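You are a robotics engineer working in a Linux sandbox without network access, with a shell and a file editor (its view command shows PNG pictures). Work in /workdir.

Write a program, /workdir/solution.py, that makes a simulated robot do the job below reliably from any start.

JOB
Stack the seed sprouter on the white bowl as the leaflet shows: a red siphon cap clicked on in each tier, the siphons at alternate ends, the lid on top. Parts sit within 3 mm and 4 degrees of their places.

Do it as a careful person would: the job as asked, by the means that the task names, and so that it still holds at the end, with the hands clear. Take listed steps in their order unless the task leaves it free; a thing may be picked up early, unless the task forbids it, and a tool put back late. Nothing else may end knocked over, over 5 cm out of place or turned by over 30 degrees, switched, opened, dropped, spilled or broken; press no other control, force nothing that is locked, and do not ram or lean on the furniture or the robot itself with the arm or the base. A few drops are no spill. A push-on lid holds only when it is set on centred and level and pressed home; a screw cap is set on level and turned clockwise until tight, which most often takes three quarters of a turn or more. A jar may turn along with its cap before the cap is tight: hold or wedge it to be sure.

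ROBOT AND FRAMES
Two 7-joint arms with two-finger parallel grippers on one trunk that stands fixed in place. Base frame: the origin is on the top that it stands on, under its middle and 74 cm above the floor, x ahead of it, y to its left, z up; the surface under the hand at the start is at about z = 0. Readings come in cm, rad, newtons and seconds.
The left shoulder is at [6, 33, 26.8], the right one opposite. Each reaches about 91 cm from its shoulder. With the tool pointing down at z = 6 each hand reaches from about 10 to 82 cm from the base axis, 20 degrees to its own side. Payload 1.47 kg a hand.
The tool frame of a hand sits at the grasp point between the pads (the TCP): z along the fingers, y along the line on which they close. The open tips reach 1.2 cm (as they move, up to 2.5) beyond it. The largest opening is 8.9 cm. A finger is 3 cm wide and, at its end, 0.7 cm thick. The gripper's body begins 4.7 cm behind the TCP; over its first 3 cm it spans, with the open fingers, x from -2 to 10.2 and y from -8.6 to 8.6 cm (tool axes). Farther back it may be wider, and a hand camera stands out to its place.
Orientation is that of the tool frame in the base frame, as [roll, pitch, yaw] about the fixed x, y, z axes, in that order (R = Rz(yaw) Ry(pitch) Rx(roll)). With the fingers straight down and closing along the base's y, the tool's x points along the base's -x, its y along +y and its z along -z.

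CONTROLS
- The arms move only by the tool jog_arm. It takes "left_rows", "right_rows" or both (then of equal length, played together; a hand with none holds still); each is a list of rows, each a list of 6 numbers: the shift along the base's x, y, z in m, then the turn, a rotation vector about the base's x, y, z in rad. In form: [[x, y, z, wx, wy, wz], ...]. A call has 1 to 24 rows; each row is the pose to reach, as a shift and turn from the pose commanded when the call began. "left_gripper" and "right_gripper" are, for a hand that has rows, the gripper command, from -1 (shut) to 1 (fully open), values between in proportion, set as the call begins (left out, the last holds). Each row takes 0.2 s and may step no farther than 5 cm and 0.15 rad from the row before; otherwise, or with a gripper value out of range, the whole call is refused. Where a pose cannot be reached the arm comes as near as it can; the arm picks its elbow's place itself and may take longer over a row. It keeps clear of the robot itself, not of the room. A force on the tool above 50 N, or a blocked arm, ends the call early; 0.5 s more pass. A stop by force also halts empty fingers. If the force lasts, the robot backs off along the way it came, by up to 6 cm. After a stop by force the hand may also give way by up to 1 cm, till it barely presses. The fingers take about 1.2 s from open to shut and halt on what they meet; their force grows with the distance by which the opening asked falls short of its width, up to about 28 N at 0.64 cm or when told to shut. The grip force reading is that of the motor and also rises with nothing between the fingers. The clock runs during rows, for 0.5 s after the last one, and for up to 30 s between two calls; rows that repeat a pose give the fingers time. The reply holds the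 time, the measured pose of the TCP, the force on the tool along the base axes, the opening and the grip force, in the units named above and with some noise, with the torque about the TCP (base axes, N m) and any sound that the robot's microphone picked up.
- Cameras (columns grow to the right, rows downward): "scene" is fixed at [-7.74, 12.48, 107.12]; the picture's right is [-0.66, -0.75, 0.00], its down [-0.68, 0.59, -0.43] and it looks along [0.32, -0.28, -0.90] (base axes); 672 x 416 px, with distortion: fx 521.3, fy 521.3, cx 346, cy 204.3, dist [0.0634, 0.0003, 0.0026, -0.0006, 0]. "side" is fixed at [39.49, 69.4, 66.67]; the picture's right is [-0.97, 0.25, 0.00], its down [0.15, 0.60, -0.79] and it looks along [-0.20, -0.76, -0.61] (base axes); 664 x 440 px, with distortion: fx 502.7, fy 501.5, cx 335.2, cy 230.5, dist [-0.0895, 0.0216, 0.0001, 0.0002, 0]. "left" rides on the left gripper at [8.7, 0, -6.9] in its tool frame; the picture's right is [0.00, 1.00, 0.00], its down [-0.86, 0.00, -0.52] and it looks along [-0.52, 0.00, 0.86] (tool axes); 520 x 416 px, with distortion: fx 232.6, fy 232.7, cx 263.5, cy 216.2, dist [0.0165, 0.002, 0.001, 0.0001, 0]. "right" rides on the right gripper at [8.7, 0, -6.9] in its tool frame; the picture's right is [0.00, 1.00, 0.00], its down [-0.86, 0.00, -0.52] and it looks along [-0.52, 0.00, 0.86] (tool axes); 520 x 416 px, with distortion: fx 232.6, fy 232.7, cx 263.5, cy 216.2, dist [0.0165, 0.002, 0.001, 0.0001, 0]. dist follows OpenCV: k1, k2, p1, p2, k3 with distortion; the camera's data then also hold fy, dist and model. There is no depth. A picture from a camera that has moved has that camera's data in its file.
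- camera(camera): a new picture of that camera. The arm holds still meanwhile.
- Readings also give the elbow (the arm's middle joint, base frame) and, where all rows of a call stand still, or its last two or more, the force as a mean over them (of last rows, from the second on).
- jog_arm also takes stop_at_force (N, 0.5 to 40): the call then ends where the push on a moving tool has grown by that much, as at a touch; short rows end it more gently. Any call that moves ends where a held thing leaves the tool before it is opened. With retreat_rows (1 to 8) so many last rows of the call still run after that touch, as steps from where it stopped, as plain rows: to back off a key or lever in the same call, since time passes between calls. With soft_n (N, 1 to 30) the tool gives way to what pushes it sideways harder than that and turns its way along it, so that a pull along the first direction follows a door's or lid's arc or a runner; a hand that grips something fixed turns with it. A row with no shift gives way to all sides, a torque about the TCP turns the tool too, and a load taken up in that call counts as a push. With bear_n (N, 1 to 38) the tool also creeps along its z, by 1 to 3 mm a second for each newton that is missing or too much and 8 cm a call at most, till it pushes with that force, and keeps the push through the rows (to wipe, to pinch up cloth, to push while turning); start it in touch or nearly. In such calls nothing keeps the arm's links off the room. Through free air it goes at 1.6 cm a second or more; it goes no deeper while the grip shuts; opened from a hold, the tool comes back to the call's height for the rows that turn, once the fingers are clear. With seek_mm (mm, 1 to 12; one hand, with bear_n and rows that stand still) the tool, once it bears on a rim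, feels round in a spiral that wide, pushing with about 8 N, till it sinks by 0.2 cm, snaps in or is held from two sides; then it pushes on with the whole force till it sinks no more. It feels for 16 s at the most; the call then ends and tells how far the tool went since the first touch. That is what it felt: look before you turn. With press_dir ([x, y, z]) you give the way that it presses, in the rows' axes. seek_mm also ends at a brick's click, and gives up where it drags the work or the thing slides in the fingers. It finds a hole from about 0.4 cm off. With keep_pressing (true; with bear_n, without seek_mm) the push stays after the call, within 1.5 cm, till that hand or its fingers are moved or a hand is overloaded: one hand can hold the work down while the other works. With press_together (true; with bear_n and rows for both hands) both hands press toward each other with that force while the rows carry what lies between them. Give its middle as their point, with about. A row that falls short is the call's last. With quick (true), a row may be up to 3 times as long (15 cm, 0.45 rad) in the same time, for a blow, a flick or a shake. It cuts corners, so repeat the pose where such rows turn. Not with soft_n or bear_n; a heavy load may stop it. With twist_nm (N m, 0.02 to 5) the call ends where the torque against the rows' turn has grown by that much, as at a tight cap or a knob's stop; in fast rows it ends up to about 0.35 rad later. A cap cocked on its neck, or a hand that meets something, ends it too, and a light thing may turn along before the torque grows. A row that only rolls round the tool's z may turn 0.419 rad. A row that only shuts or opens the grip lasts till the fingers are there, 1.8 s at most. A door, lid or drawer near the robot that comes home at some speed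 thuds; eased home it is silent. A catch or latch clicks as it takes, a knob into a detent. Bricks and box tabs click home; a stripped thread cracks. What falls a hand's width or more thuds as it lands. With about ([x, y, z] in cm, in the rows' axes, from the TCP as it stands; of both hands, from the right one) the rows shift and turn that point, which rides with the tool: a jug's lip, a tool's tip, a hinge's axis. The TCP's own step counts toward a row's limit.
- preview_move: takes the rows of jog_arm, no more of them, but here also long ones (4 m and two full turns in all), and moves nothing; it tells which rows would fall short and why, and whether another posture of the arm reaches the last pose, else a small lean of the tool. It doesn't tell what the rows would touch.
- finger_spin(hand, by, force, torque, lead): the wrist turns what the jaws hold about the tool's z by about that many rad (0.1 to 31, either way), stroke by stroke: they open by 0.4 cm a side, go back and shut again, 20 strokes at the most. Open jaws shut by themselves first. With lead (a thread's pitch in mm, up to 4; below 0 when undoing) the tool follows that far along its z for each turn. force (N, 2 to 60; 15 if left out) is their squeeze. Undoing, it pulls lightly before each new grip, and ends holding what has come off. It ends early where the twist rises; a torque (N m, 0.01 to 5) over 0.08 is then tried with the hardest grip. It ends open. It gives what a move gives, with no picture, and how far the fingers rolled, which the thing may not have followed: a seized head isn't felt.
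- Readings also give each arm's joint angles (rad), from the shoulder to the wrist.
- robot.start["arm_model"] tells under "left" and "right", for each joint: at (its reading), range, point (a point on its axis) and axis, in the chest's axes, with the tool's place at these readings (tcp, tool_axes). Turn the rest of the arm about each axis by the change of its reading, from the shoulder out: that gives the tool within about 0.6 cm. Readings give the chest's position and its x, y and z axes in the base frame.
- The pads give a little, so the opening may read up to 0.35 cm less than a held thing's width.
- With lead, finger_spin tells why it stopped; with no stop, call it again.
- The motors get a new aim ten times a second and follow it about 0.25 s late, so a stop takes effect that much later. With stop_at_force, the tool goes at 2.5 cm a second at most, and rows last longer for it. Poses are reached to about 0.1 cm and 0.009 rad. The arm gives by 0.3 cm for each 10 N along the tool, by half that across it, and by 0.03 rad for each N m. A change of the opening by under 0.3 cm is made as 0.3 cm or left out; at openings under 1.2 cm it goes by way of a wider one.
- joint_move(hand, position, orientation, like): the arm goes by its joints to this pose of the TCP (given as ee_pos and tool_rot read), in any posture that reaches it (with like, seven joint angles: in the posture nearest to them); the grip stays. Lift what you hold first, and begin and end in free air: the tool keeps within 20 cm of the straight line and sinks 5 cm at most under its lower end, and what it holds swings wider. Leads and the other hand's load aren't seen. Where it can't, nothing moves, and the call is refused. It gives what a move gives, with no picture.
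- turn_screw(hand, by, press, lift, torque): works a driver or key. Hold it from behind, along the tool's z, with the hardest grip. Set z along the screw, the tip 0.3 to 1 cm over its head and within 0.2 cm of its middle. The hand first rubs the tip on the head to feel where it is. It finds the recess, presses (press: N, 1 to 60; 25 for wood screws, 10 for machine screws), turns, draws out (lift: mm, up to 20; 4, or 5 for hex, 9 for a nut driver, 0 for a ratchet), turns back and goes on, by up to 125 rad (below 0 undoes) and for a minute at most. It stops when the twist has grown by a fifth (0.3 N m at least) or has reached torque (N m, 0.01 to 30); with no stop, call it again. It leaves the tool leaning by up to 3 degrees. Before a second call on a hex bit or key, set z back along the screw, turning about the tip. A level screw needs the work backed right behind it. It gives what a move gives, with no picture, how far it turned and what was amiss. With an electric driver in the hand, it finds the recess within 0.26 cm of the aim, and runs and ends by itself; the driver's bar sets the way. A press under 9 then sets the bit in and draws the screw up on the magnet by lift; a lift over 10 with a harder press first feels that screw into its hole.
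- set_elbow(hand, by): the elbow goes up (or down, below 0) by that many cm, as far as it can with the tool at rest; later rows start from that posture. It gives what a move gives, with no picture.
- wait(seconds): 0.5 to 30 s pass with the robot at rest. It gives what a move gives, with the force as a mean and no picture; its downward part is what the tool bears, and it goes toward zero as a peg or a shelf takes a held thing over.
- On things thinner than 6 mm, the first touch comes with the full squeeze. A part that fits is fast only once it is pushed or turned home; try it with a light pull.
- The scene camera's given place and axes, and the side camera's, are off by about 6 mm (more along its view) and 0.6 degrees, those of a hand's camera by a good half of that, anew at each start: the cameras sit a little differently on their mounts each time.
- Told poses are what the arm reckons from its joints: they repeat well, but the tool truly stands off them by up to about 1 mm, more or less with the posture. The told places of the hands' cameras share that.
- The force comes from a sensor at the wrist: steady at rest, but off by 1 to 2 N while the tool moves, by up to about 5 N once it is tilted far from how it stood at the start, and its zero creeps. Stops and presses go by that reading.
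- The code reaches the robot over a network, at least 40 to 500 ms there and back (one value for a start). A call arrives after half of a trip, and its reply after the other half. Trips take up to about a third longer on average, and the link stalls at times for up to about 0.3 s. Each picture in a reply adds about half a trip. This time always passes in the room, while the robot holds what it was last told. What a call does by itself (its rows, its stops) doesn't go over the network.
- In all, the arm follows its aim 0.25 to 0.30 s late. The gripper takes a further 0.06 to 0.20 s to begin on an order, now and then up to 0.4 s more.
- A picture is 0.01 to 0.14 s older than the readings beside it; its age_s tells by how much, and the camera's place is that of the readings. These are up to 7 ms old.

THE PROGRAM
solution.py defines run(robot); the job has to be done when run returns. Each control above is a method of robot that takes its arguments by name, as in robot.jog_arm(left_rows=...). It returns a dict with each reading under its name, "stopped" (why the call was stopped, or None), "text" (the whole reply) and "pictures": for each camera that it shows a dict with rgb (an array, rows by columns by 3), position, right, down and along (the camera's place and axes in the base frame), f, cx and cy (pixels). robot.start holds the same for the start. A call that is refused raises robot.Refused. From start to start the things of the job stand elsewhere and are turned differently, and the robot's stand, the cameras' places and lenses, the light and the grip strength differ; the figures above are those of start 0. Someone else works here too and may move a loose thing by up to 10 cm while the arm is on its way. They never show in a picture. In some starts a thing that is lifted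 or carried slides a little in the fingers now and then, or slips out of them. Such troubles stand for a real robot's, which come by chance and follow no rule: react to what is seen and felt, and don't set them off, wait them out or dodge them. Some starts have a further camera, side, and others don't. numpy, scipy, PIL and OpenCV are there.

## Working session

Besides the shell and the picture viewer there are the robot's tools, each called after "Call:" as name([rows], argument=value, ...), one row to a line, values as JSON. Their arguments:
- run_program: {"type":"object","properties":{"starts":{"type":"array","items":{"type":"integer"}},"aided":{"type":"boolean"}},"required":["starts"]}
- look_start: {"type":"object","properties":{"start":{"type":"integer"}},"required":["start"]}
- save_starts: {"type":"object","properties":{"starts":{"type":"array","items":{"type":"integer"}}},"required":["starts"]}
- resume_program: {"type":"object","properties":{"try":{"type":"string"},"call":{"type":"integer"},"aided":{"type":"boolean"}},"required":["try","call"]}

Start 0 reads:
clock: 0.0
left_ee_pos: [46.15, -3.05, 34.06]
left_tool_rot: [3.142, 0.0, -3.141]
left_contact_force: [0.0, 0.0, 0.0]
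left_ft_torque: [0.0, 0.0, 0.0]
left_finger_gap: 8.89
left_grasp_force: 0.2
left_joint angles: [0.684, 0.222, 0.056, 1.443, -0.012, 1.477, -2.402]
left_elbow: [14.8, 25.5, 54.21]
right_ee_pos: [34.03, -47.97, 34.59]
right_tool_rot: [3.141, 0.0, 3.142]
right_contact_force: [0.0, 0.0, 0.0]
right_ft_torque: [0.0, 0.0, 0.0]
right_finger_gap: 8.89
right_grasp_force: 0.0
right_joint angles: [-0.979, -0.588, 0.347, 2.199, 0.19, 1.504, 2.443]
right_elbow: [0.71, -21.9, 53.91]
chest position: [-0.0, 0.01, 26.79]
chest axes: [[1.0, 0.0004, 0.0], [-0.0004, 1.0, 0.0], [0.0, 0.0, 1.0]]
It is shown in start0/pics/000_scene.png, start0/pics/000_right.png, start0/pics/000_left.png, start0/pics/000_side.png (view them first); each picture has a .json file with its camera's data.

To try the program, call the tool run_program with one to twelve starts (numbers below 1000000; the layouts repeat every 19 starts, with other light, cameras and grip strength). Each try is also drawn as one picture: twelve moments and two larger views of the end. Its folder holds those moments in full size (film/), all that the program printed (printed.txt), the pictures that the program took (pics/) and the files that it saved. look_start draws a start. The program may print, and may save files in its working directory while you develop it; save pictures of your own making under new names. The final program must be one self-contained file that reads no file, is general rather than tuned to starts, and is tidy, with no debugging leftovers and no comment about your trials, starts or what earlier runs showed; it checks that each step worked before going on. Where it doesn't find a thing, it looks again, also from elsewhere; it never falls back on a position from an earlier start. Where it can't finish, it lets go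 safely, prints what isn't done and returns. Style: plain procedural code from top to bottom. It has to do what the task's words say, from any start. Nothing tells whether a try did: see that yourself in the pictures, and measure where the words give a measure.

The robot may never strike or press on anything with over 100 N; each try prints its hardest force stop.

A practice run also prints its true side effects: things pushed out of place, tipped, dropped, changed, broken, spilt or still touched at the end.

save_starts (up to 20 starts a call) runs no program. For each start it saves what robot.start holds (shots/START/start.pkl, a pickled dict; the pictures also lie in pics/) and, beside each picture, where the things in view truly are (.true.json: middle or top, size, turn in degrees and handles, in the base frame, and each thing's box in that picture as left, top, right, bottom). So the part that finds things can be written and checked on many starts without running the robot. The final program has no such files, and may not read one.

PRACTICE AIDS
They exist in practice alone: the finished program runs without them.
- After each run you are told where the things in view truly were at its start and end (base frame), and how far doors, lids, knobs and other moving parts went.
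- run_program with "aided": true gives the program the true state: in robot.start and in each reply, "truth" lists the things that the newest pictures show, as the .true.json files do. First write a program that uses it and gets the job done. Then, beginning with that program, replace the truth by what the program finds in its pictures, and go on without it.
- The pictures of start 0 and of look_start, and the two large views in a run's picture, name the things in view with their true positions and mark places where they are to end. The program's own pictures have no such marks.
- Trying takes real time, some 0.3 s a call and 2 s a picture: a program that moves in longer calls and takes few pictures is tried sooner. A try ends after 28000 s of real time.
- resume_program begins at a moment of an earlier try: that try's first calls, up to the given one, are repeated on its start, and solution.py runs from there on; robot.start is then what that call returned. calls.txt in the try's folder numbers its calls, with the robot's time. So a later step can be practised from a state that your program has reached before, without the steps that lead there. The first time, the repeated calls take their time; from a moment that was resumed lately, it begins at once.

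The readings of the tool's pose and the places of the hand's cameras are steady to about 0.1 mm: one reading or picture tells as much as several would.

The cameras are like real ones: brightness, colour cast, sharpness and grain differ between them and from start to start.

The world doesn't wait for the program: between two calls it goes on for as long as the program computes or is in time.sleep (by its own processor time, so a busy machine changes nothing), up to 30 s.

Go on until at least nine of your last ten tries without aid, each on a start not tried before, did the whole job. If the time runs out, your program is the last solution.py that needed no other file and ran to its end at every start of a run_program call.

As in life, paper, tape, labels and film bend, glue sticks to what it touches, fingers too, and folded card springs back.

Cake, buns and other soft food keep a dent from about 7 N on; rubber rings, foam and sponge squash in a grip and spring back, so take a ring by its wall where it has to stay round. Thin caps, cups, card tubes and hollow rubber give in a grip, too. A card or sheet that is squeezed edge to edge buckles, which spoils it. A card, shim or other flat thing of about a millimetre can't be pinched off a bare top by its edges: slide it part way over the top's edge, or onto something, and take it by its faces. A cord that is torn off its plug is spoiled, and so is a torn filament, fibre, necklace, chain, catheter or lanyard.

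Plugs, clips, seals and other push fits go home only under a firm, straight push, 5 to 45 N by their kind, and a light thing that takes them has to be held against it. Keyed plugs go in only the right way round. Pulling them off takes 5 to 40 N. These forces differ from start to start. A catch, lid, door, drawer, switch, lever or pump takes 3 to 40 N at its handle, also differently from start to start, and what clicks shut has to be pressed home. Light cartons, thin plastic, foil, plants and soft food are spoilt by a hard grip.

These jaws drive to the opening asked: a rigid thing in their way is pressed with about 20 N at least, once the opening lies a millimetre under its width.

```bash
cd /workdir; ls -laR . | head -50; nproc; free -g; python3 -c "import cv2, numpy, scipy; print(cv2.__version__, numpy.__version__, scipy.__version__)"; pip list 2>/dev/null | head -50
```

```text
.:
total 16
drwxr-xr-x  4 agent agent 4096 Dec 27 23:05 .
drwxr-xr-x 22 root  root  4096 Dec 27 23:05 ..
drwxr-xr-x  2 agent agent 4096 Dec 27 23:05 pics
drwxr-xr-x  3 agent agent 4096 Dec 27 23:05 start0

./pics:
total 8
drwxr-xr-x 2 agent agent 4096 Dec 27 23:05 .
drwxr-xr-x 4 agent agent 4096 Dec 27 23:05 ..

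./start0:
total 12
drwxr-xr-x 3 agent agent 4096 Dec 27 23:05 .
drwxr-xr-x 4 agent agent 4096 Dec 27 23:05 ..
drwxr-xr-x 2 agent agent 4096 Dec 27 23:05 pics

./start0/pics:
total 1380
drwxr-xr-x 2 agent agent   4096 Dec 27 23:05 .
drwxr-xr-x 3 agent agent   4096 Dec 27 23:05 ..
-rw-r--r-- 1 agent agent    264 Jan  1  1970 000_left.json
-rw-r--r-- 1 agent agent 324331 Jan  1  1970 000_left.png
-rw-r--r-- 1 agent agent    267 Jan  1  1970 000_right.json
-rw-r--r-- 1 agent agent 260460 Jan  1  1970 000_right.png
-rw-r--r-- 1 agent agent    275 Jan  1  1970 000_scene.json
-rw-r--r-- 1 agent agent 402503 Jan  1  1970 000_scene.png
-rw-r--r-- 1 agent agent    270 Jan  1  1970 000_side.json
-rw-r--r-- 1 agent agent 391759 Jan  1  1970 000_side.png
2
               total        used        free      shared  buff/cache   available
Mem:               3           0           3           0           0           3
Swap:              0           0           0
4.12.0 2.3.5 1.16.1
```

View /workdir/start0/pics/000_scene.png

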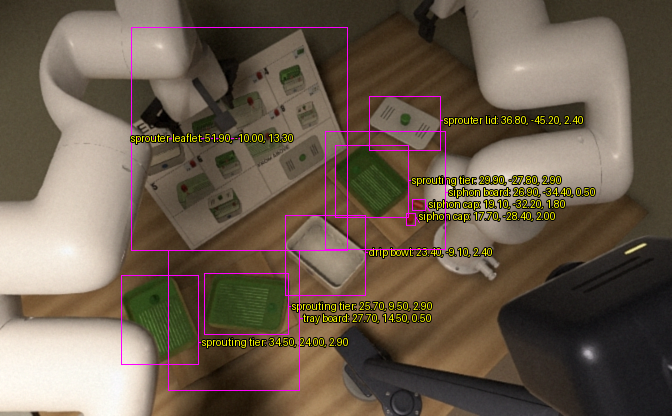

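View /workdir/start0/pics/000_right.png

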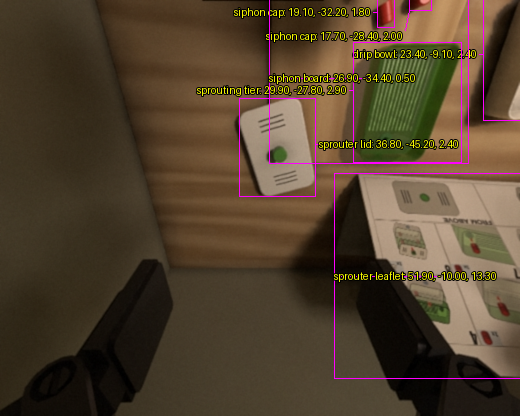

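View /workdir/start0/pics/000_left.png

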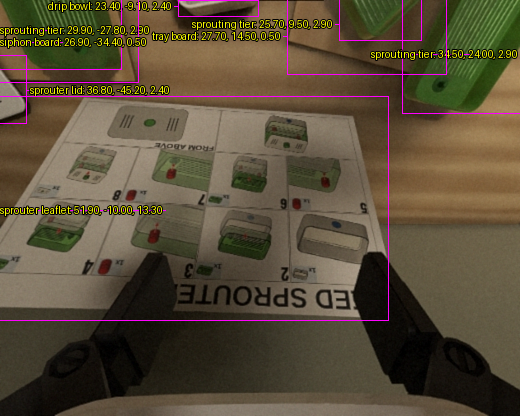

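View /workdir/start0/pics/000_side.png

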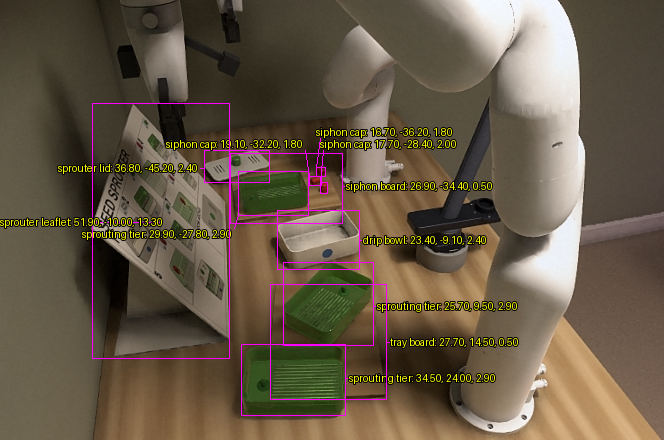

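Call:
save_starts(starts=[0,1,2,3,4,5,6,7,8,9,10,11,12,13,14,15,16,17,18])

```text
shots/0: start.pkl, pics/000_scene.true.json, pics/000_right.true.json, pics/000_left.true.json, pics/000_side.true.json
shots/1: start.pkl, pics/000_scene.true.json, pics/000_right.true.json, pics/000_left.true.json, pics/000_side.true.json
shots/2: start.pkl, pics/000_scene.true.json, pics/000_right.true.json, pics/000_left.true.json, pics/000_side.true.json
shots/3: start.pkl, pics/000_scene.true.json, pics/000_right.true.json, pics/000_left.true.json, pics/000_side.true.json
shots/4: start.pkl, pics/000_scene.true.json, pics/000_right.true.json, pics/000_left.true.json, pics/000_side.true.json
shots/5: start.pkl, pics/000_scene.true.json, pics/000_right.true.json, pics/000_left.true.json, pics/000_side.true.json
shots/6: start.pkl, pics/000_scene.true.json, pics/000_right.true.json, pics/000_left.true.json, pics/000_side.true.json
shots/7: start.pkl, pics/000_scene.true.json, pics/000_right.true.json, pics/000_left.true.json, pics/000_side.true.json
shots/8: start.pkl, pics/000_scene.true.json, pics/000_right.true.json, pics/000_left.true.json, pics/000_side.true.json
shots/9: start.pkl, pics/000_scene.true.json, pics/000_right.true.json, pics/000_left.true.json, pics/000_side.true.json
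shots/10: start.pkl, pics/000_scene.true.json, pics/000_right.true.json, pics/000_left.true.json, pics/000_side.true.json
shots/11: start.pkl, pics/000_scene.true.json, pics/000_right.true.json, pics/000_left.true.json, pics/000_side.true.json
shots/12: start.pkl, pics/000_scene.true.json, pics/000_right.true.json, pics/000_left.true.json, pics/000_side.true.json
shots/13: start.pkl, pics/000_scene.true.json, pics/000_right.true.json, pics/000_left.true.json, pics/000_side.true.json
shots/14: start.pkl, pics/000_scene.true.json, pics/000_right.true.json, pics/000_left.true.json, pics/000_side.true.json
shots/15: start.pkl, pics/000_scene.true.json, pics/000_right.true.json, pics/000_left.true.json, pics/000_side.true.json
shots/16: start.pkl, pics/000_scene.true.json, pics/000_right.true.json, pics/000_left.true.json, pics/000_side.true.json
shots/17: start.pkl, pics/000_scene.true.json, pics/000_right.true.json, pics/000_left.true.json, pics/000_side.true.json
shots/18: start.pkl, pics/000_scene.true.json, pics/000_right.true.json, pics/000_left.true.json, pics/000_side.true.json
```

```bash
cd /workdir; cat start0/pics/*.json; ls -R shots | head -40; cat shots/0/pics/*scene.true.json
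```

```text
{"position": [37.39, -3.05, 40.97], "right": [0.0005, 1.0, 0.0004], "down": [0.8564, -0.0007, 0.5164], "along": [0.5164, 0.0, -0.8564], "f": 232.6, "cx": 263.5, "cy": 216.2, "fy": 232.7, "dist": [0.0165, 0.002, 0.001, 0.0001, 0], "model": "radial", "age_s": 0.051}{"position": [25.37, -48.01, 41.47], "right": [0.0011, 1.0, 0.0008], "down": [0.8564, -0.0013, 0.5162], "along": [0.5162, 0.0001, -0.8564], "f": 232.6, "cx": 263.5, "cy": 216.2, "fy": 232.7, "dist": [0.0165, 0.002, 0.001, 0.0001, 0], "model": "radial", "age_s": 0.05}{"position": [-7.74, 12.48, 107.12], "right": [-0.6578, -0.7532, 0.0], "down": [-0.6798, 0.5937, -0.4305], "along": [0.3243, -0.2832, -0.9026], "f": 521.3, "cx": 346.0, "cy": 204.3, "fy": 521.3, "dist": [0.0634, 0.0003, 0.0026, -0.0006, 0], "model": "radial", "age_s": 0.089}{"position": [39.49, 69.4, 66.67], "right": [-0.9685, 0.249, 0.0], "down": [0.1531, 0.5956, -0.7886], "along": [-0.1963, -0.7637, -0.615], "f": 502.7, "cx": 335.2, "cy": 230.5, "fy": 501.5, "dist": [-0.0895, 0.0216, 0.0001, 0.0002, 0], "model": "radial", "age_s": 0.089}shots:
0
1
10
11
12
13
14
15
16
17
18
2
3
4
5
6
7
8
9

shots/0:
pics
start.pkl

shots/0/pics:
000_left.json
000_left.png
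000_left.true.json
000_right.json
000_right.png
000_right.true.json
000_scene.json
000_scene.png
000_scene.true.json
000_side.json
000_side.png
000_side.true.json

shots/1:
{"time_s": 0.0, "things": [{"name": "drip bowl", "centre": [23.4, -9.1, 2.4], "size": [15.0, 10.0, 4.8], "yaw": -172.0, "tilt": 0, "foot_top_z": [0.0, 4.8], "box": [285, 215, 365, 295]}, {"name": "sprouting tier", "centre": [25.7, 9.5, 2.9], "size": [15.0, 10.0, 4.0], "yaw": -138.0, "tilt": 0, "foot_top_z": [0.9, 4.9], "box": [204, 273, 288, 334]}, {"name": "sprouting tier", "centre": [34.5, 24.0, 2.9], "size": [15.0, 10.0, 4.0], "yaw": -13.0, "tilt": 0, "foot_top_z": [0.9, 4.9], "box": [121, 275, 198, 364]}, {"name": "sprouting tier", "centre": [29.9, -27.8, 2.9], "size": [15.0, 10.0, 4.0], "yaw": 0.0, "tilt": 0, "foot_top_z": [0.9, 4.9], "box": [335, 145, 408, 217]}, {"name": "sprouter lid", "centre": [36.8, -45.2, 2.4], "size": [15.0, 10.0, 2.9], "yaw": -164.0, "tilt": 0, "foot_top_z": [0.9, 3.8], "box": [369, 96, 440, 150]}, {"name": "siphon cap", "centre": [17.7, -28.4, 2.0], "size": [1.7, 1.7, 2.2], "yaw": -90.0, "tilt": 0, "foot_top_z": [0.9, 3.1], "box": [406, 213, 415, 225]}, {"name": "siphon cap", "centre": [19.1, -32.2, 1.8], "size": [1.7, 1.7, 2.2], "yaw": 22.0, "tilt": 90, "foot_top_z": [0.9, 2.6], "box": [412, 199, 425, 210]}, {"name": "siphon cap", "centre": [16.7, -36.2, 1.8], "size": [1.7, 1.7, 2.2], "yaw": 101.0, "tilt": 90, "foot_top_z": [0.9, 2.6]}, {"name": "sprouter leaflet", "centre": [51.9, -10.0, 13.3], "size": [42.0, 19.3, 26.5], "yaw": -93.0, "tilt": 0, "foot_top_z": [0.0, 26.5], "box": [131, 27, 347, 250]}, {"name": "siphon board", "centre": [26.9, -34.4, 0.5], "size": [25.0, 24.0, 0.9], "yaw": -90.0, "tilt": 0, "foot_top_z": [0.0, 0.9], "box": [325, 131, 445, 249]}, {"name":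 "tray board", "centre": [27.7, 14.5, 0.5], "size": [25.0, 18.0, 0.9], "yaw": -102.0, "tilt": 0, "foot_top_z": [0.0, 0.9], "box": [168, 250, 299, 390]}]}
```

```bash
cd /workdir; cat > dev_list.py <<'E'
import json,glob,pickle,sys
for s in map(int,sys.argv[1:]):
    d={}
    for f in glob.glob(f'shots/{s}/pics/*.true.json'):
        for t in json.load(open(f))['things']:
            d[(t['name'],tuple(t['centre']))]=t
    st=pickle.load(open(f'shots/{s}/start.pkl','rb'))
    print('START',s,list(st['pictures']),st['left_ee_pos'],st['right_ee_pos'])
    for k in sorted(d):
        t=d[k]; print('  ',t['name'],t['centre'],t['size'],t['yaw'],t['tilt'],t['foot_top_z'],{a:b for a,b in t.items() if a not in('name','centre','size','yaw','tilt','foot_top_z','box')} or '')
E
python3 dev_list.py $(seq 0 9); python3 -c "
import pickle
st=pickle.load(open('shots/0/start.pkl','rb'))
print(st.keys()); print(st['arm_model']); print(st['text'])"
```

```text
START 0 ['scene', 'right', 'left', 'side'] [46.15, -3.05, 34.06] [34.03, -47.97, 34.59]
   drip bowl [23.4, -9.1, 2.4] [15.0, 10.0, 4.8] -172.0 0 [0.0, 4.8] 
   siphon board [26.9, -34.4, 0.5] [25.0, 24.0, 0.9] -90.0 0 [0.0, 0.9] 
   siphon cap [16.7, -36.2, 1.8] [1.7, 1.7, 2.2] 101.0 90 [0.9, 2.6] 
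   siphon cap [17.7, -28.4, 2.0] [1.7, 1.7, 2.2] -90.0 0 [0.9, 3.1] 
   siphon cap [19.1, -32.2, 1.8] [1.7, 1.7, 2.2] 22.0 90 [0.9, 2.6] 
   sprouter leaflet [51.9, -10.0, 13.3] [42.0, 19.3, 26.5] -93.0 0 [0.0, 26.5] 
   sprouter lid [36.8, -45.2, 2.4] [15.0, 10.0, 2.9] -164.0 0 [0.9, 3.8] 
   sprouting tier [25.7, 9.5, 2.9] [15.0, 10.0, 4.0] -138.0 0 [0.9, 4.9] 
   sprouting tier [29.9, -27.8, 2.9] [15.0, 10.0, 4.0] 0.0 0 [0.9, 4.9] 
   sprouting tier [34.5, 24.0, 2.9] [15.0, 10.0, 4.0] -13.0 0 [0.9, 4.9] 
   tray board [27.7, 14.5, 0.5] [25.0, 18.0, 0.9] -102.0 0 [0.0, 0.9] 
START 1 ['scene', 'right', 'left', 'side'] [35.43, 16.69, 34.98] [34.27, -19.03, 35.52]
   drip bowl [32.2, 5.1, 2.4] [15.0, 10.0, 4.8] -122.0 0 [0.0, 4.8] 
   siphon board [31.9, -19.4, 0.5] [25.0, 24.0, 0.9] -90.0 0 [0.0, 0.9] 
   siphon cap [22.7, -19.4, 2.0] [1.7, 1.7, 2.2] -90.0 0 [0.9, 3.1] 
   siphon cap [22.9, -10.1, 1.8] [1.7, 1.7, 2.2] -130.0 90 [0.9, 2.6] 
   siphon cap [26.9, -23.8, 1.8] [1.7, 1.7, 2.2] -1.0 90 [0.9, 2.6] 
   sprouter leaflet [57.8, 2.5, 13.3] [42.0, 19.3, 26.5] -88.0 0 [0.0, 26.5] 
   sprouter lid [40.2, -32.6, 2.3] [15.0, 10.0, 2.9] 108.0 6 [-0.1, 4.7] 
   sprouting tier [34.6, 23.4, 2.9] [15.0, 10.0, 4.0] -3.0 0 [0.9, 4.9] 
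   sprouting tier [34.9, -12.8, 2.9] [15.0, 10.0, 4.0] 0.0 0 [0.9, 4.9] 
   sprouting tier [35.3, 36.6, 2.9] [15.0, 10.0, 4.0] -3.0 0 [0.9, 4.9] 
   tray board [35.0, 30.0, 0.5] [25.0, 18.0, 0.9] -93.0 0 [0.0, 0.9] 
START 2 ['scene', 'right', 'left', 'side'] [47.97, 9.94, 32.77] [37.06, -27.73, 31.3]
   drip bowl [40.4, -4.9, 2.4] [15.0, 10.0, 4.8] 72.0 0 [0.0, 4.8] 
   siphon board [36.9, -29.4, 0.5] [25.0, 24.0, 0.9] -90.0 0 [0.0, 0.9] 
   siphon cap [22.8, -35.8, 1.1] [1.7, 1.7, 2.2] -156.0 180 [0.0, 2.2] 
   siphon cap [28.1, -32.3, 1.8] [1.7, 1.7, 2.2] -153.0 90 [0.9, 2.6] 
   siphon cap [29.3, -24.1, 1.8] [1.7, 1.7, 2.2] 12.0 90 [0.9, 2.6] 
   sprouter leaflet [62.0, -8.0, 13.3] [42.0, 19.3, 26.5] -88.0 0 [0.0, 26.5] 
   sprouter lid [43.1, -39.7, 2.4] [15.0, 10.0, 2.9] 108.0 0 [0.9, 3.8] 
   sprouting tier [32.2, 28.8, 2.9] [15.0, 10.0, 4.0] 46.0 0 [0.9, 4.9] 
   sprouting tier [36.6, 13.7, 2.9] [15.0, 10.0, 4.0] 0.0 0 [0.9, 4.9] 
   sprouting tier [39.9, -22.8, 2.9] [15.0, 10.0, 4.0] 0.0 0 [0.9, 4.9] 
   tray board [36.6, 20.3, 0.5] [25.0, 18.0, 0.9] -90.0 0 [0.0, 0.9] 
START 3 ['scene', 'right', 'left', 'side'] [46.2, 2.35, 35.1] [46.53, -45.63, 30.29]
   drip bowl [38.8, -7.0, 2.4] [15.0, 10.0, 4.8] -170.0 0 [0.0, 4.8] 
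   siphon board [36.9, -29.4, 0.5] [25.0, 24.0, 0.9] -90.0 0 [0.0, 0.9] 
   siphon cap [20.6, -35.3, 0.9] [1.7, 1.7, 2.2] 68.0 90 [0.0, 1.7] 
   siphon cap [27.7, -29.4, 2.0] [1.7, 1.7, 2.2] -90.0 0 [0.9, 3.1] 
   siphon cap [29.0, -20.4, 1.8] [1.7, 1.7, 2.2] 62.0 90 [0.9, 2.6] 
   sprouter leaflet [62.8, -2.1, 13.3] [42.0, 19.3, 26.5] -90.0 0 [0.0, 26.5] 
   sprouter lid [43.2, -41.3, 2.4] [15.0, 10.0, 2.9] -57.0 0 [0.9, 3.8] 
   sprouting tier [34.8, 10.2, 2.9] [15.0, 10.0, 4.0] -8.0 0 [0.9, 4.9] 
   sprouting tier [36.9, 30.9, 2.9] [15.0, 10.0, 4.0] -105.0 0 [0.9, 4.9] 
   sprouting tier [39.9, -22.8, 2.9] [15.0, 10.0, 4.0] 0.0 0 [0.9, 4.9] 
   tray board [37.8, 19.9, 0.5] [25.0, 18.0, 0.9] -93.0 0 [0.0, 0.9] 
START 4 ['scene', 'right', 'left', 'side'] [40.91, 21.54, 27.84] [42.95, -17.2, 27.88]
   drip bowl [33.4, 5.2, 2.4] [15.0, 10.0, 4.8] 113.0 0 [0.0, 4.8] 
   siphon board [36.9, -19.4, 0.5] [25.0, 24.0, 0.9] -90.0 0 [0.0, 0.9] 
   siphon cap [23.1, -21.6, 1.1] [1.7, 1.7, 2.2] -171.0 180 [0.0, 2.2] 
   siphon cap [27.6, -9.3, 1.8] [1.7, 1.7, 2.2] -87.0 90 [0.9, 2.6] 
   siphon cap [29.5, -17.8, 1.8] [1.7, 1.7, 2.2] -26.0 90 [0.9, 2.6] 
   sprouter leaflet [62.5, 13.1, 13.3] [42.0, 19.3, 26.5] -92.0 0 [0.0, 26.5] 
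   sprouter lid [42.6, -28.3, 2.4] [15.0, 10.0, 2.9] -82.0 0 [0.9, 3.8] 
   sprouting tier [37.0, 22.6, 2.9] [15.0, 10.0, 4.0] -2.0 0 [0.9, 4.9] 
   sprouting tier [39.9, -12.8, 2.9] [15.0, 10.0, 4.0] 0.0 0 [0.9, 4.9] 
   sprouting tier [41.7, 40.7, 2.9] [15.0, 10.0, 4.0] 73.0 0 [0.9, 4.9] 
   tray board [37.3, 29.2, 0.5] [25.0, 18.0, 0.9] -92.0 0 [0.0, 0.9] 
START 5 ['scene', 'right', 'left', 'side'] [44.2, 13.76, 26.73] [40.5, -22.45, 31.62]
   drip bowl [36.8, 4.9, 2.4] [15.0, 10.0, 4.8] -73.0 0 [0.0, 4.8] 
   siphon board [36.9, -19.4, 0.5] [25.0, 24.0, 0.9] -90.0 0 [0.0, 0.9] 
   siphon cap [22.1, -29.7, 0.8] [1.7, 1.7, 2.2] 57.0 90 [-0.2, 1.9] 
   siphon cap [27.7, -13.4, 2.0] [1.7, 1.7, 2.2] -90.0 0 [0.9, 3.1] 
   siphon cap [30.8, -20.3, 1.8] [1.7, 1.7, 2.2] 79.0 90 [0.9, 2.6] 
   sprouter leaflet [63.2, 1.0, 13.3] [42.0, 19.3, 26.5] -91.0 0 [0.0, 26.5] 
   sprouter lid [42.4, -30.6, 2.4] [15.0, 10.0, 2.9] 69.0 0 [0.9, 3.8] 
   sprouting tier [33.8, 25.0, 2.9] [15.0, 10.0, 4.0] 169.0 0 [0.9, 4.9] 
   sprouting tier [39.9, -12.8, 2.9] [15.0, 10.0, 4.0] 0.0 0 [0.9, 4.9] 
   sprouting tier [44.7, 39.6, 2.9] [15.0, 10.0, 4.0] 170.0 0 [0.9, 4.9] 
   tray board [39.0, 30.6, 0.5] [25.0, 18.0, 0.9] -100.0 0 [0.0, 0.9] 
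START 6 ['scene', 'right', 'left', 'side'] [46.04, 3.81, 34.49] [43.11, -36.7, 29.21]
   drip bowl [33.2, -3.4, 2.4] [15.0, 10.0, 4.8] -72.0 0 [0.0, 4.8] 
   siphon board [36.6, -29.2, 0.5] [25.0, 24.0, 0.9] -84.0 0 [0.0, 0.9] 
   siphon cap [19.5, -39.4, 0.9] [1.7, 1.7, 2.2] -34.0 90 [0.0, 1.7] 
   siphon cap [28.0, -29.0, 1.8] [1.7, 1.7, 2.2] 22.0 90 [0.9, 2.6] 
   siphon cap [28.9, -23.3, 1.8] [1.7, 1.7, 2.2] 41.0 90 [0.9, 2.6] 
   sprouter leaflet [62.2, -0.7, 13.3] [42.0, 19.3, 26.5] -93.0 0 [0.0, 26.5] 
   sprouter lid [38.7, -42.0, 2.3] [15.0, 10.0, 2.9] -16.0 8 [-0.2, 4.8] 
   sprouting tier [32.0, 18.6, 2.9] [15.0, 10.0, 4.0] 10.0 0 [0.9, 4.9] 
   sprouting tier [33.2, 30.3, 2.9] [15.0, 10.0, 4.0] 10.0 0 [0.9, 4.9] 
   sprouting tier [39.0, -22.3, 2.9] [15.0, 10.0, 4.0] 6.0 0 [0.9, 4.9] 
   tray board [34.4, 23.8, 0.5] [25.0, 18.0, 0.9] -80.0 0 [0.0, 0.9] 
START 7 ['scene', 'right', 'left', 'side'] [53.74, 2.61, 25.92] [40.28, -38.32, 30.26]
   drip bowl [34.5, -4.8, 2.4] [15.0, 10.0, 4.8] -89.0 0 [0.0, 4.8] 
   siphon board [37.1, -29.0, 0.5] [25.0, 24.0, 0.9] -88.0 0 [0.0, 0.9] 
   siphon cap [21.7, -36.1, 0.9] [1.7, 1.7, 2.2] 56.0 90 [0.0, 1.7] 
   siphon cap [27.9, -29.3, 2.0] [1.7, 1.7, 2.2] -88.0 0 [0.9, 3.1] 
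   siphon cap [29.0, -17.5, 1.7] [1.7, 1.7, 2.2] 67.0 90 [0.7, 2.7] 
   sprouter leaflet [62.7, 0.7, 13.3] [42.0, 19.3, 26.5] -90.0 0 [0.0, 26.5] 
   sprouter lid [40.7, -44.1, 2.1] [15.0, 10.0, 2.9] -36.0 5 [-0.1, 4.3] 
   sprouting tier [32.4, 31.3, 2.9] [15.0, 10.0, 4.0] 33.0 0 [0.9, 4.9] 
   sprouting tier [38.2, 12.4, 2.9] [15.0, 10.0, 4.0] 25.0 0 [0.9, 4.9] 
   sprouting tier [39.9, -22.4, 2.9] [15.0, 10.0, 4.0] 2.0 0 [0.9, 4.9] 
   tray board [34.9, 20.0, 0.5] [25.0, 18.0, 0.9] -86.0 0 [0.0, 0.9] 
START 8 ['scene', 'right', 'left', 'side'] [33.53, 20.26, 34.37] [39.04, -3.86, 31.21]
   drip bowl [26.4, 11.2, 2.4] [15.0, 10.0, 4.8] -37.0 0 [0.0, 4.8] 
   siphon board [27.0, -13.7, 0.5] [25.0, 24.0, 0.9] -90.0 0 [0.0, 0.9] 
   siphon cap [10.7, -23.7, 0.9] [1.7, 1.7, 2.2] 44.0 90 [0.0, 1.7] 
   siphon cap [17.8, -13.7, 2.0] [1.7, 1.7, 2.2] -90.0 0 [0.9, 3.1] 
   siphon cap [19.3, -1.8, 1.8] [1.7, 1.7, 2.2] 57.0 90 [0.9, 2.6] 
   sprouter leaflet [51.0, 11.7, 13.3] [42.0, 19.3, 26.5] -92.0 0 [0.0, 26.5] 
   sprouter lid [29.6, -23.4, 2.4] [15.0, 10.0, 2.9] -55.0 0 [0.9, 3.8] 
   sprouting tier [26.9, 28.0, 2.9] [15.0, 10.0, 4.0] 0.0 0 [0.9, 4.9] 
   sprouting tier [30.0, -7.1, 2.9] [15.0, 10.0, 4.0] 0.0 0 [0.9, 4.9] 
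   sprouting tier [30.4, 46.3, 2.9] [15.0, 10.0, 4.0] -162.0 0 [0.9, 4.9] 
   tray board [26.9, 34.6, 0.5] [25.0, 18.0, 0.9] -90.0 0 [0.0, 0.9] 
START 9 ['scene', 'right', 'left', 'side'] [38.9, 4.22, 29.05] [37.77, -26.79, 33.31]
   drip bowl [33.0, -4.8, 2.4] [15.0, 10.0, 4.8] -54.0 0 [0.0, 4.8] 
   siphon board [36.9, -29.4, 0.5] [25.0, 24.0, 0.9] -90.0 0 [0.0, 0.9] 
   siphon cap [19.0, -36.2, 0.9] [1.7, 1.7, 2.2] -165.0 90 [0.0, 1.7] 
   siphon cap [29.7, -20.1, 1.8] [1.7, 1.7, 2.2] -38.0 90 [0.9, 2.6] 
   siphon cap [30.0, -28.4, 1.8] [1.7, 1.7, 2.2] 63.0 90 [0.9, 2.6] 
   sprouter leaflet [61.3, -8.2, 13.3] [42.0, 19.3, 26.5] -88.0 0 [0.0, 26.5] 
   sprouter lid [37.8, -40.4, 2.4] [15.0, 10.0, 2.9] -156.0 0 [0.9, 3.8] 
   sprouting tier [36.6, 12.5, 2.9] [15.0, 10.0, 4.0] -2.0 0 [0.9, 4.9] 
   sprouting tier [39.9, -22.8, 2.9] [15.0, 10.0, 4.0] 0.0 0 [0.9, 4.9] 
   sprouting tier [45.4, 27.3, 2.9] [15.0, 10.0, 4.0] 72.0 0 [0.9, 4.9] 
   tray board [36.8, 19.1, 0.5] [25.0, 18.0, 0.9] -92.0 0 [0.0, 0.9] 
dict_keys(['stopped', 'text', 'clock', 'left_ee_pos', 'left_tool_rot', 'left_contact_force', 'left_ft_torque', 'left_finger_gap', 'left_grasp_force', 'left_joint angles', 'left_elbow', 'right_ee_pos', 'right_tool_rot', 'right_contact_force', 'right_ft_torque', 'right_finger_gap', 'right_grasp_force', 'right_joint angles', 'right_elbow', 'chest position', 'chest axes', 'pictures', 'arm_model'])
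{'left': {'at': [0.68487, 0.22131, 0.05533, 1.44356, -0.01187, 1.47672, -2.40175], 'range': [[-3.05433, 3.05433], [-2.02458, 2.05949], [-3.05433, 3.05433], [-0.05236, 3.15905], [-3.05433, 3.05433], [-1.65806, 3.10669], [-3.05433, 3.05433]], 'point': [[6.0, 33.0, 0.0], [6.0, 33.0, 0.0], [10.98, 28.93, 28.59], [14.76, 25.47, 27.44], [40.54, 2.06, 31.95], [40.54, 2.06, 31.95], [46.16, -3.07, 22.25]], 'axis': [[0.0, 0.0, -1.0], [0.6325, 0.7746, 0.0], [-0.1701, 0.1389, -0.9756], [0.6733, 0.7392, -0.0121], [-0.7353, 0.6713, 0.0936], [0.6742, 0.7385, -0.0003], [-0.0001, 0.0005, 1.0]], 'slides': [False, False, False, False, False, False, False], 'tcp': [46.16, -3.07, 7.27], 'tool_axes': [[-1.0, 0.0001, -0.0001], [0.0001, 1.0, -0.0005], [0.0001, -0.0005, -1.0]]}, 'right': {'at': [-0.97861, -0.58887, 0.34697, 2.19842, 0.19076, 1.50517, 2.44346], 'range': [[-3.05433, 3.05433], [-2.02458, 2.05949], [-3.05433, 3.05433], [-0.05236, 3.15905], [-3.05433, 3.05433], [-1.65806, 3.10669], [-3.05433, 3.05433]], 'point': [[6.0, -33.0, 0.0], [6.0, -33.0, 0.0], [-3.08, -19.5, 24.37], [0.69, -21.91, 27.11], [28.18, -43.1, 32.46], [28.18, -43.1, 32.46], [34.0, -47.99, 22.76]], 'axis': [[0.0, 0.0, 1.0], [0.8297, 0.5582, 0.0], [-0.31, 0.4608, 0.8316], [0.6223, 0.7596, -0.1889], [0.7638, -0.6421, -0.0656], [0.6435, 0.7655, 0.0003], [0.0002, 0.0002, -1.0]], 'slides': [False, False, False, False, False, False, False], 'tcp': [34.0, -47.98, 7.78], 'tool_axes': [[-1.0, 0.0009, -0.0002], [0.0009, 1.0, 0.0002], [0.0002, 0.0002, -1.0]]}}
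clock: 0.0
left_ee_pos: [46.15, -3.05, 34.06]
left_tool_rot: [3.142, 0.0, -3.141]
left_contact_force: [0.0, 0.0, 0.0]
left_ft_torque: [0.0, 0.0, 0.0]
left_finger_gap: 8.89
left_grasp_force: 0.2
left_joint angles: [0.684, 0.222, 0.056, 1.443, -0.012, 1.477, -2.402]
left_elbow: [14.8, 25.5, 54.21]
right_ee_pos: [34.03, -47.97, 34.59]
right_tool_rot: [3.141, 0.0, 3.142]
right_contact_force: [0.0, 0.0, 0.0]
right_ft_torque: [0.0, 0.0, 0.0]
right_finger_gap: 8.89
right_grasp_force: 0.0
right_joint angles: [-0.979, -0.588, 0.347, 2.199, 0.19, 1.504, 2.443]
right_elbow: [0.71, -21.9, 53.91]
chest position: [-0.0, 0.01, 26.79]
chest axes: [[1.0, 0.0004, 0.0], [-0.0004, 1.0, 0.0], [0.0, 0.0, 1.0]]
```

```bash
cd /workdir; python3 dev_list.py $(seq 10 18) | grep -v leaflet
cat > dev_m.py <<'E'
import cv2,numpy as np,sys
def montage(files,cols,out,scale=1.0):
    ims=[cv2.imread(f) if isinstance(f,str) else f for f in files]
    ims=[cv2.resize(i,None,fx=scale,fy=scale,interpolation=cv2.INTER_AREA if scale<1 else cv2.INTER_CUBIC) for i in ims]
    h=max(i.shape[0] for i in ims);w=max(i.shape[1] for i in ims)
    rows=(len(ims)+cols-1)//cols
    M=np.zeros((rows*h,cols*w,3),np.uint8)
    for k,i in enumerate(ims): M[k//cols*h:k//cols*h+i.shape[0],k%cols*w:k%cols*w+i.shape[1]]=i
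    cv2.imwrite(out,M)
if __name__=='__main__':
    montage(sys.argv[4:],int(sys.argv[2]),sys.argv[1],float(sys.argv[3]))
E
mkdir -p v; python3 dev_m.py v/a.png 3 1 shots/{1,2,3,4,5,6,7,8,9}/pics/000_scene.png
```

```text
START 10 ['scene', 'right', 'left', 'side'] [36.54, 14.09, 35.25] [41.59, -20.31, 28.22]
   drip bowl [23.8, 5.0, 2.4] [15.0, 10.0, 4.8] 103.0 0 [0.0, 4.8] 
   siphon board [26.7, -19.1, 0.5] [25.0, 24.0, 0.9] -92.0 0 [0.0, 0.9] 
   siphon cap [10.3, -23.3, 0.9] [1.7, 1.7, 2.2] -70.0 90 [0.0, 1.7] 
   siphon cap [17.7, -12.8, 2.0] [1.7, 1.7, 2.2] -92.0 0 [0.9, 3.1] 
   siphon cap [18.1, -20.7, 1.8] [1.7, 1.7, 2.2] -111.0 90 [0.9, 2.6] 
   sprouter lid [32.1, -32.5, 2.3] [15.0, 10.0, 2.9] 163.0 8 [-0.2, 4.7] 
   sprouting tier [27.6, 34.8, 2.9] [15.0, 10.0, 4.0] 4.0 0 [0.9, 4.9] 
   sprouting tier [28.6, 21.7, 2.9] [15.0, 10.0, 4.0] 4.0 0 [0.9, 4.9] 
   sprouting tier [29.9, -12.6, 2.9] [15.0, 10.0, 4.0] -2.0 0 [0.9, 4.9] 
   tray board [28.1, 28.2, 0.5] [25.0, 18.0, 0.9] -86.0 0 [0.0, 0.9] 
START 11 ['scene', 'right', 'left', 'side'] [39.3, 24.48, 31.24] [38.58, -6.67, 28.96]
   drip bowl [25.6, 9.7, 2.4] [15.0, 10.0, 4.8] -99.0 0 [0.0, 4.8] 
   siphon board [28.0, -14.3, 0.5] [25.0, 24.0, 0.9] -91.0 0 [0.0, 0.9] 
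   siphon cap [10.9, -21.4, 0.9] [1.7, 1.7, 2.2] -134.0 90 [0.0, 1.7] 
   siphon cap [18.8, -14.1, 2.0] [1.7, 1.7, 2.2] -91.0 0 [0.9, 3.1] 
   siphon cap [21.0, -6.4, 1.8] [1.7, 1.7, 2.2] 60.0 90 [0.9, 2.6] 
   sprouter lid [32.0, -24.8, 2.4] [15.0, 10.0, 2.9] 12.0 0 [0.9, 3.8] 
   sprouting tier [27.2, 26.9, 2.9] [15.0, 10.0, 4.0] -5.0 0 [0.9, 4.9] 
   sprouting tier [27.7, 44.7, 2.9] [15.0, 10.0, 4.0] -77.0 0 [0.9, 4.9] 
   sprouting tier [31.1, -7.7, 2.9] [15.0, 10.0, 4.0] -1.0 0 [0.9, 4.9] 
   tray board [27.8, 33.5, 0.5] [25.0, 18.0, 0.9] -95.0 0 [0.0, 0.9] 
START 12 ['scene', 'right', 'left', 'side'] [37.4, 11.52, 31.58] [40.8, -21.92, 30.2]
   drip bowl [32.6, 0.1, 2.4] [15.0, 10.0, 4.8] 150.0 0 [0.0, 4.8] 
   siphon board [31.9, -24.4, 0.5] [25.0, 24.0, 0.9] -90.0 0 [0.0, 0.9] 
   siphon cap [19.0, -27.5, 1.2] [1.7, 1.7, 2.2] -170.0 121 [-0.3, 2.7] 
   siphon cap [22.7, -24.4, 2.0] [1.7, 1.7, 2.2] -90.0 0 [0.9, 3.1] 
   siphon cap [22.7, -18.4, 2.0] [1.7, 1.7, 2.2] -90.0 0 [0.9, 3.1] 
   sprouter lid [34.9, -31.0, 2.4] [15.0, 10.0, 2.9] 0.0 0 [0.9, 3.8] 
   sprouting tier [35.0, 16.1, 2.9] [15.0, 10.0, 4.0] -3.0 0 [0.9, 4.9] 
   sprouting tier [35.2, -16.0, 2.9] [15.0, 10.0, 4.0] 173.0 0 [0.9, 4.9] 
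   sprouting tier [39.1, 31.6, 2.9] [15.0, 10.0, 4.0] -92.0 0 [0.9, 4.9] 
   tray board [35.4, 22.7, 0.5] [25.0, 18.0, 0.9] -93.0 0 [0.0, 0.9] 
START 13 ['scene', 'right', 'left', 'side'] [43.95, 14.47, 27.08] [34.61, -18.13, 32.9]
   drip bowl [35.5, 3.7, 2.4] [15.0, 10.0, 4.8] 23.0 0 [0.0, 4.8] 
   siphon board [36.9, -19.4, 0.5] [25.0, 24.0, 0.9] -90.0 0 [0.0, 0.9] 
   siphon cap [20.8, -25.8, 0.9] [1.7, 1.7, 2.2] 70.0 90 [0.0, 1.7] 
   siphon cap [27.7, -13.4, 2.0] [1.7, 1.7, 2.2] -90.0 0 [0.9, 3.1] 
   siphon cap [30.7, -21.8, 1.8] [1.7, 1.7, 2.2] -136.0 90 [0.9, 2.6] 
   sprouter lid [42.1, -28.8, 2.4] [15.0, 10.0, 2.9] -86.0 0 [0.9, 3.8] 
   sprouting tier [36.2, 37.7, 2.9] [15.0, 10.0, 4.0] 125.0 0 [0.9, 4.9] 
   sprouting tier [39.8, 21.6, 2.9] [15.0, 10.0, 4.0] 11.0 0 [0.9, 4.9] 
   sprouting tier [41.8, -13.5, 2.9] [15.0, 10.0, 4.0] -170.0 0 [0.9, 4.9] 
   tray board [38.5, 28.1, 0.5] [25.0, 18.0, 0.9] -79.0 0 [0.0, 0.9] 
START 14 ['scene', 'right', 'left', 'side'] [38.95, 4.11, 27.85] [49.98, -40.86, 25.46]
   drip bowl [27.2, -4.8, 2.4] [15.0, 10.0, 4.8] 41.0 0 [0.0, 4.8] 
   siphon board [31.9, -29.4, 0.5] [25.0, 24.0, 0.9] -90.0 0 [0.0, 0.9] 
   siphon cap [22.7, -29.4, 2.0] [1.7, 1.7, 2.2] -90.0 0 [0.9, 3.1] 
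   siphon cap [24.2, -37.5, 1.8] [1.7, 1.7, 2.2] 52.0 90 [0.9, 2.6] 
   siphon cap [25.2, -24.3, 1.8] [1.7, 1.7, 2.2] -7.0 90 [0.9, 2.6] 
   sprouter lid [39.6, -42.8, 2.3] [15.0, 10.0, 2.9] 134.0 6 [-0.1, 4.7] 
   sprouting tier [31.9, 30.9, 2.9] [15.0, 10.0, 4.0] 8.0 0 [0.9, 4.9] 
   sprouting tier [33.1, 12.8, 2.9] [15.0, 10.0, 4.0] -3.0 0 [0.9, 4.9] 
   sprouting tier [36.6, -23.0, 2.9] [15.0, 10.0, 4.0] 94.0 0 [0.9, 4.9] 
   tray board [33.5, 19.3, 0.5] [25.0, 18.0, 0.9] -93.0 0 [0.0, 0.9] 
START 15 ['scene', 'right', 'left', 'side'] [42.02, 19.39, 29.38] [37.26, -12.07, 32.72]
   drip bowl [29.4, 4.6, 2.4] [15.0, 10.0, 4.8] -94.0 0 [0.0, 4.8] 
   siphon board [30.4, -19.8, 0.5] [25.0, 24.0, 0.9] -97.0 0 [0.0, 0.9] 
   siphon cap [17.1, -21.2, 0.9] [1.7, 1.7, 2.2] -83.0 90 [0.0, 1.7] 
   siphon cap [22.9, -15.8, 1.8] [1.7, 1.7, 2.2] -128.0 90 [0.9, 2.6] 
   siphon cap [23.0, -7.8, 1.8] [1.7, 1.7, 2.2] -33.0 90 [0.9, 2.6] 
   sprouter lid [34.5, -29.4, 2.4] [15.0, 10.0, 2.9] -30.0 0 [0.9, 3.8] 
   sprouting tier [27.5, 20.8, 2.9] [15.0, 10.0, 4.0] -177.0 0 [0.9, 4.9] 
   sprouting tier [27.9, 41.4, 2.9] [15.0, 10.0, 4.0] 46.0 0 [0.9, 4.9] 
   sprouting tier [34.1, -13.6, 2.9] [15.0, 10.0, 4.0] -7.0 0 [0.9, 4.9] 
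   tray board [29.9, 31.1, 0.5] [25.0, 18.0, 0.9] -88.0 0 [0.0, 0.9] 
START 16 ['scene', 'right', 'left', 'side'] [45.07, 10.67, 28.52] [45.71, -30.42, 27.54]
   drip bowl [35.8, -2.3, 2.4] [15.0, 10.0, 4.8] -109.0 0 [0.0, 4.8] 
   siphon board [37.8, -26.5, 0.5] [25.0, 24.0, 0.9] -92.0 0 [0.0, 0.9] 
   siphon cap [28.5, -30.2, 1.8] [1.7, 1.7, 2.2] -5.0 90 [0.9, 2.6] 
   siphon cap [28.6, -26.2, 2.0] [1.7, 1.7, 2.2] -92.0 0 [0.9, 3.1] 
   siphon cap [29.0, -14.1, 1.8] [1.7, 1.7, 2.2] -174.0 90 [0.9, 2.6] 
   sprouter lid [42.7, -37.4, 2.4] [15.0, 10.0, 2.9] -151.0 0 [0.9, 3.8] 
   sprouting tier [39.3, 16.0, 2.9] [15.0, 10.0, 4.0] -1.0 0 [0.9, 4.9] 
   sprouting tier [41.0, -20.0, 2.9] [15.0, 10.0, 4.0] -2.0 0 [0.9, 4.9] 
   sprouting tier [41.8, 34.0, 2.9] [15.0, 10.0, 4.0] 63.0 0 [0.9, 4.9] 
   tray board [39.4, 22.6, 0.5] [25.0, 18.0, 0.9] -91.0 0 [0.0, 0.9] 
START 17 ['scene', 'right', 'left', 'side'] [43.63, 15.43, 26.44] [41.91, -19.69, 28.76]
   drip bowl [34.1, 2.1, 2.4] [15.0, 10.0, 4.8] -145.0 0 [0.0, 4.8] 
   siphon board [32.2, -23.3, 0.5] [25.0, 24.0, 0.9] -90.0 0 [0.0, 0.9] 
   siphon cap [15.0, -27.2, 0.9] [1.7, 1.7, 2.2] -174.0 90 [0.0, 1.7] 
   siphon cap [23.0, -23.3, 2.0] [1.7, 1.7, 2.2] -90.0 0 [0.9, 3.1] 
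   siphon cap [23.2, -11.9, 1.8] [1.7, 1.7, 2.2] 41.0 90 [0.9, 2.6] 
   sprouter lid [35.7, -32.5, 2.4] [15.0, 10.0, 2.9] 146.0 0 [0.9, 3.8] 
   sprouting tier [32.4, 21.4, 2.9] [15.0, 10.0, 4.0] 160.0 0 [0.9, 4.9] 
   sprouting tier [35.2, -16.6, 2.9] [15.0, 10.0, 4.0] 0.0 0 [0.9, 4.9] 
   sprouting tier [38.2, 36.2, 2.9] [15.0, 10.0, 4.0] -11.0 0 [0.9, 4.9] 
   tray board [32.5, 25.8, 0.5] [25.0, 18.0, 0.9] -97.0 0 [0.0, 0.9] 
START 18 ['scene', 'right', 'left', 'side'] [39.43, 24.19, 28.86] [42.21, -19.01, 26.06]
   drip bowl [24.8, 7.6, 2.4] [15.0, 10.0, 4.8] 94.0 0 [0.0, 4.8] 
   siphon board [26.9, -19.4, 0.5] [25.0, 24.0, 0.9] -90.0 0 [0.0, 0.9] 
   siphon cap [11.4, -21.1, 0.9] [1.7, 1.7, 2.2] -89.0 90 [0.0, 1.7] 
   siphon cap [17.7, -19.4, 2.0] [1.7, 1.7, 2.2] -90.0 0 [0.9, 3.1] 
   siphon cap [17.9, -10.3, 1.8] [1.7, 1.7, 2.2] -173.0 90 [0.9, 2.6] 
   sprouter lid [29.9, -26.0, 2.4] [15.0, 10.0, 2.9] 0.0 0 [0.9, 3.8] 
   sprouting tier [27.0, 24.6, 2.9] [15.0, 10.0, 4.0] -11.0 0 [0.9, 4.9] 
   sprouting tier [29.5, 37.5, 2.9] [15.0, 10.0, 4.0] -11.0 0 [0.9, 4.9] 
   sprouting tier [29.9, -12.8, 2.9] [15.0, 10.0, 4.0] 0.0 0 [0.9, 4.9] 
   tray board [28.3, 31.0, 0.5] [25.0, 18.0, 0.9] -101.0 0 [0.0, 0.9] 
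```

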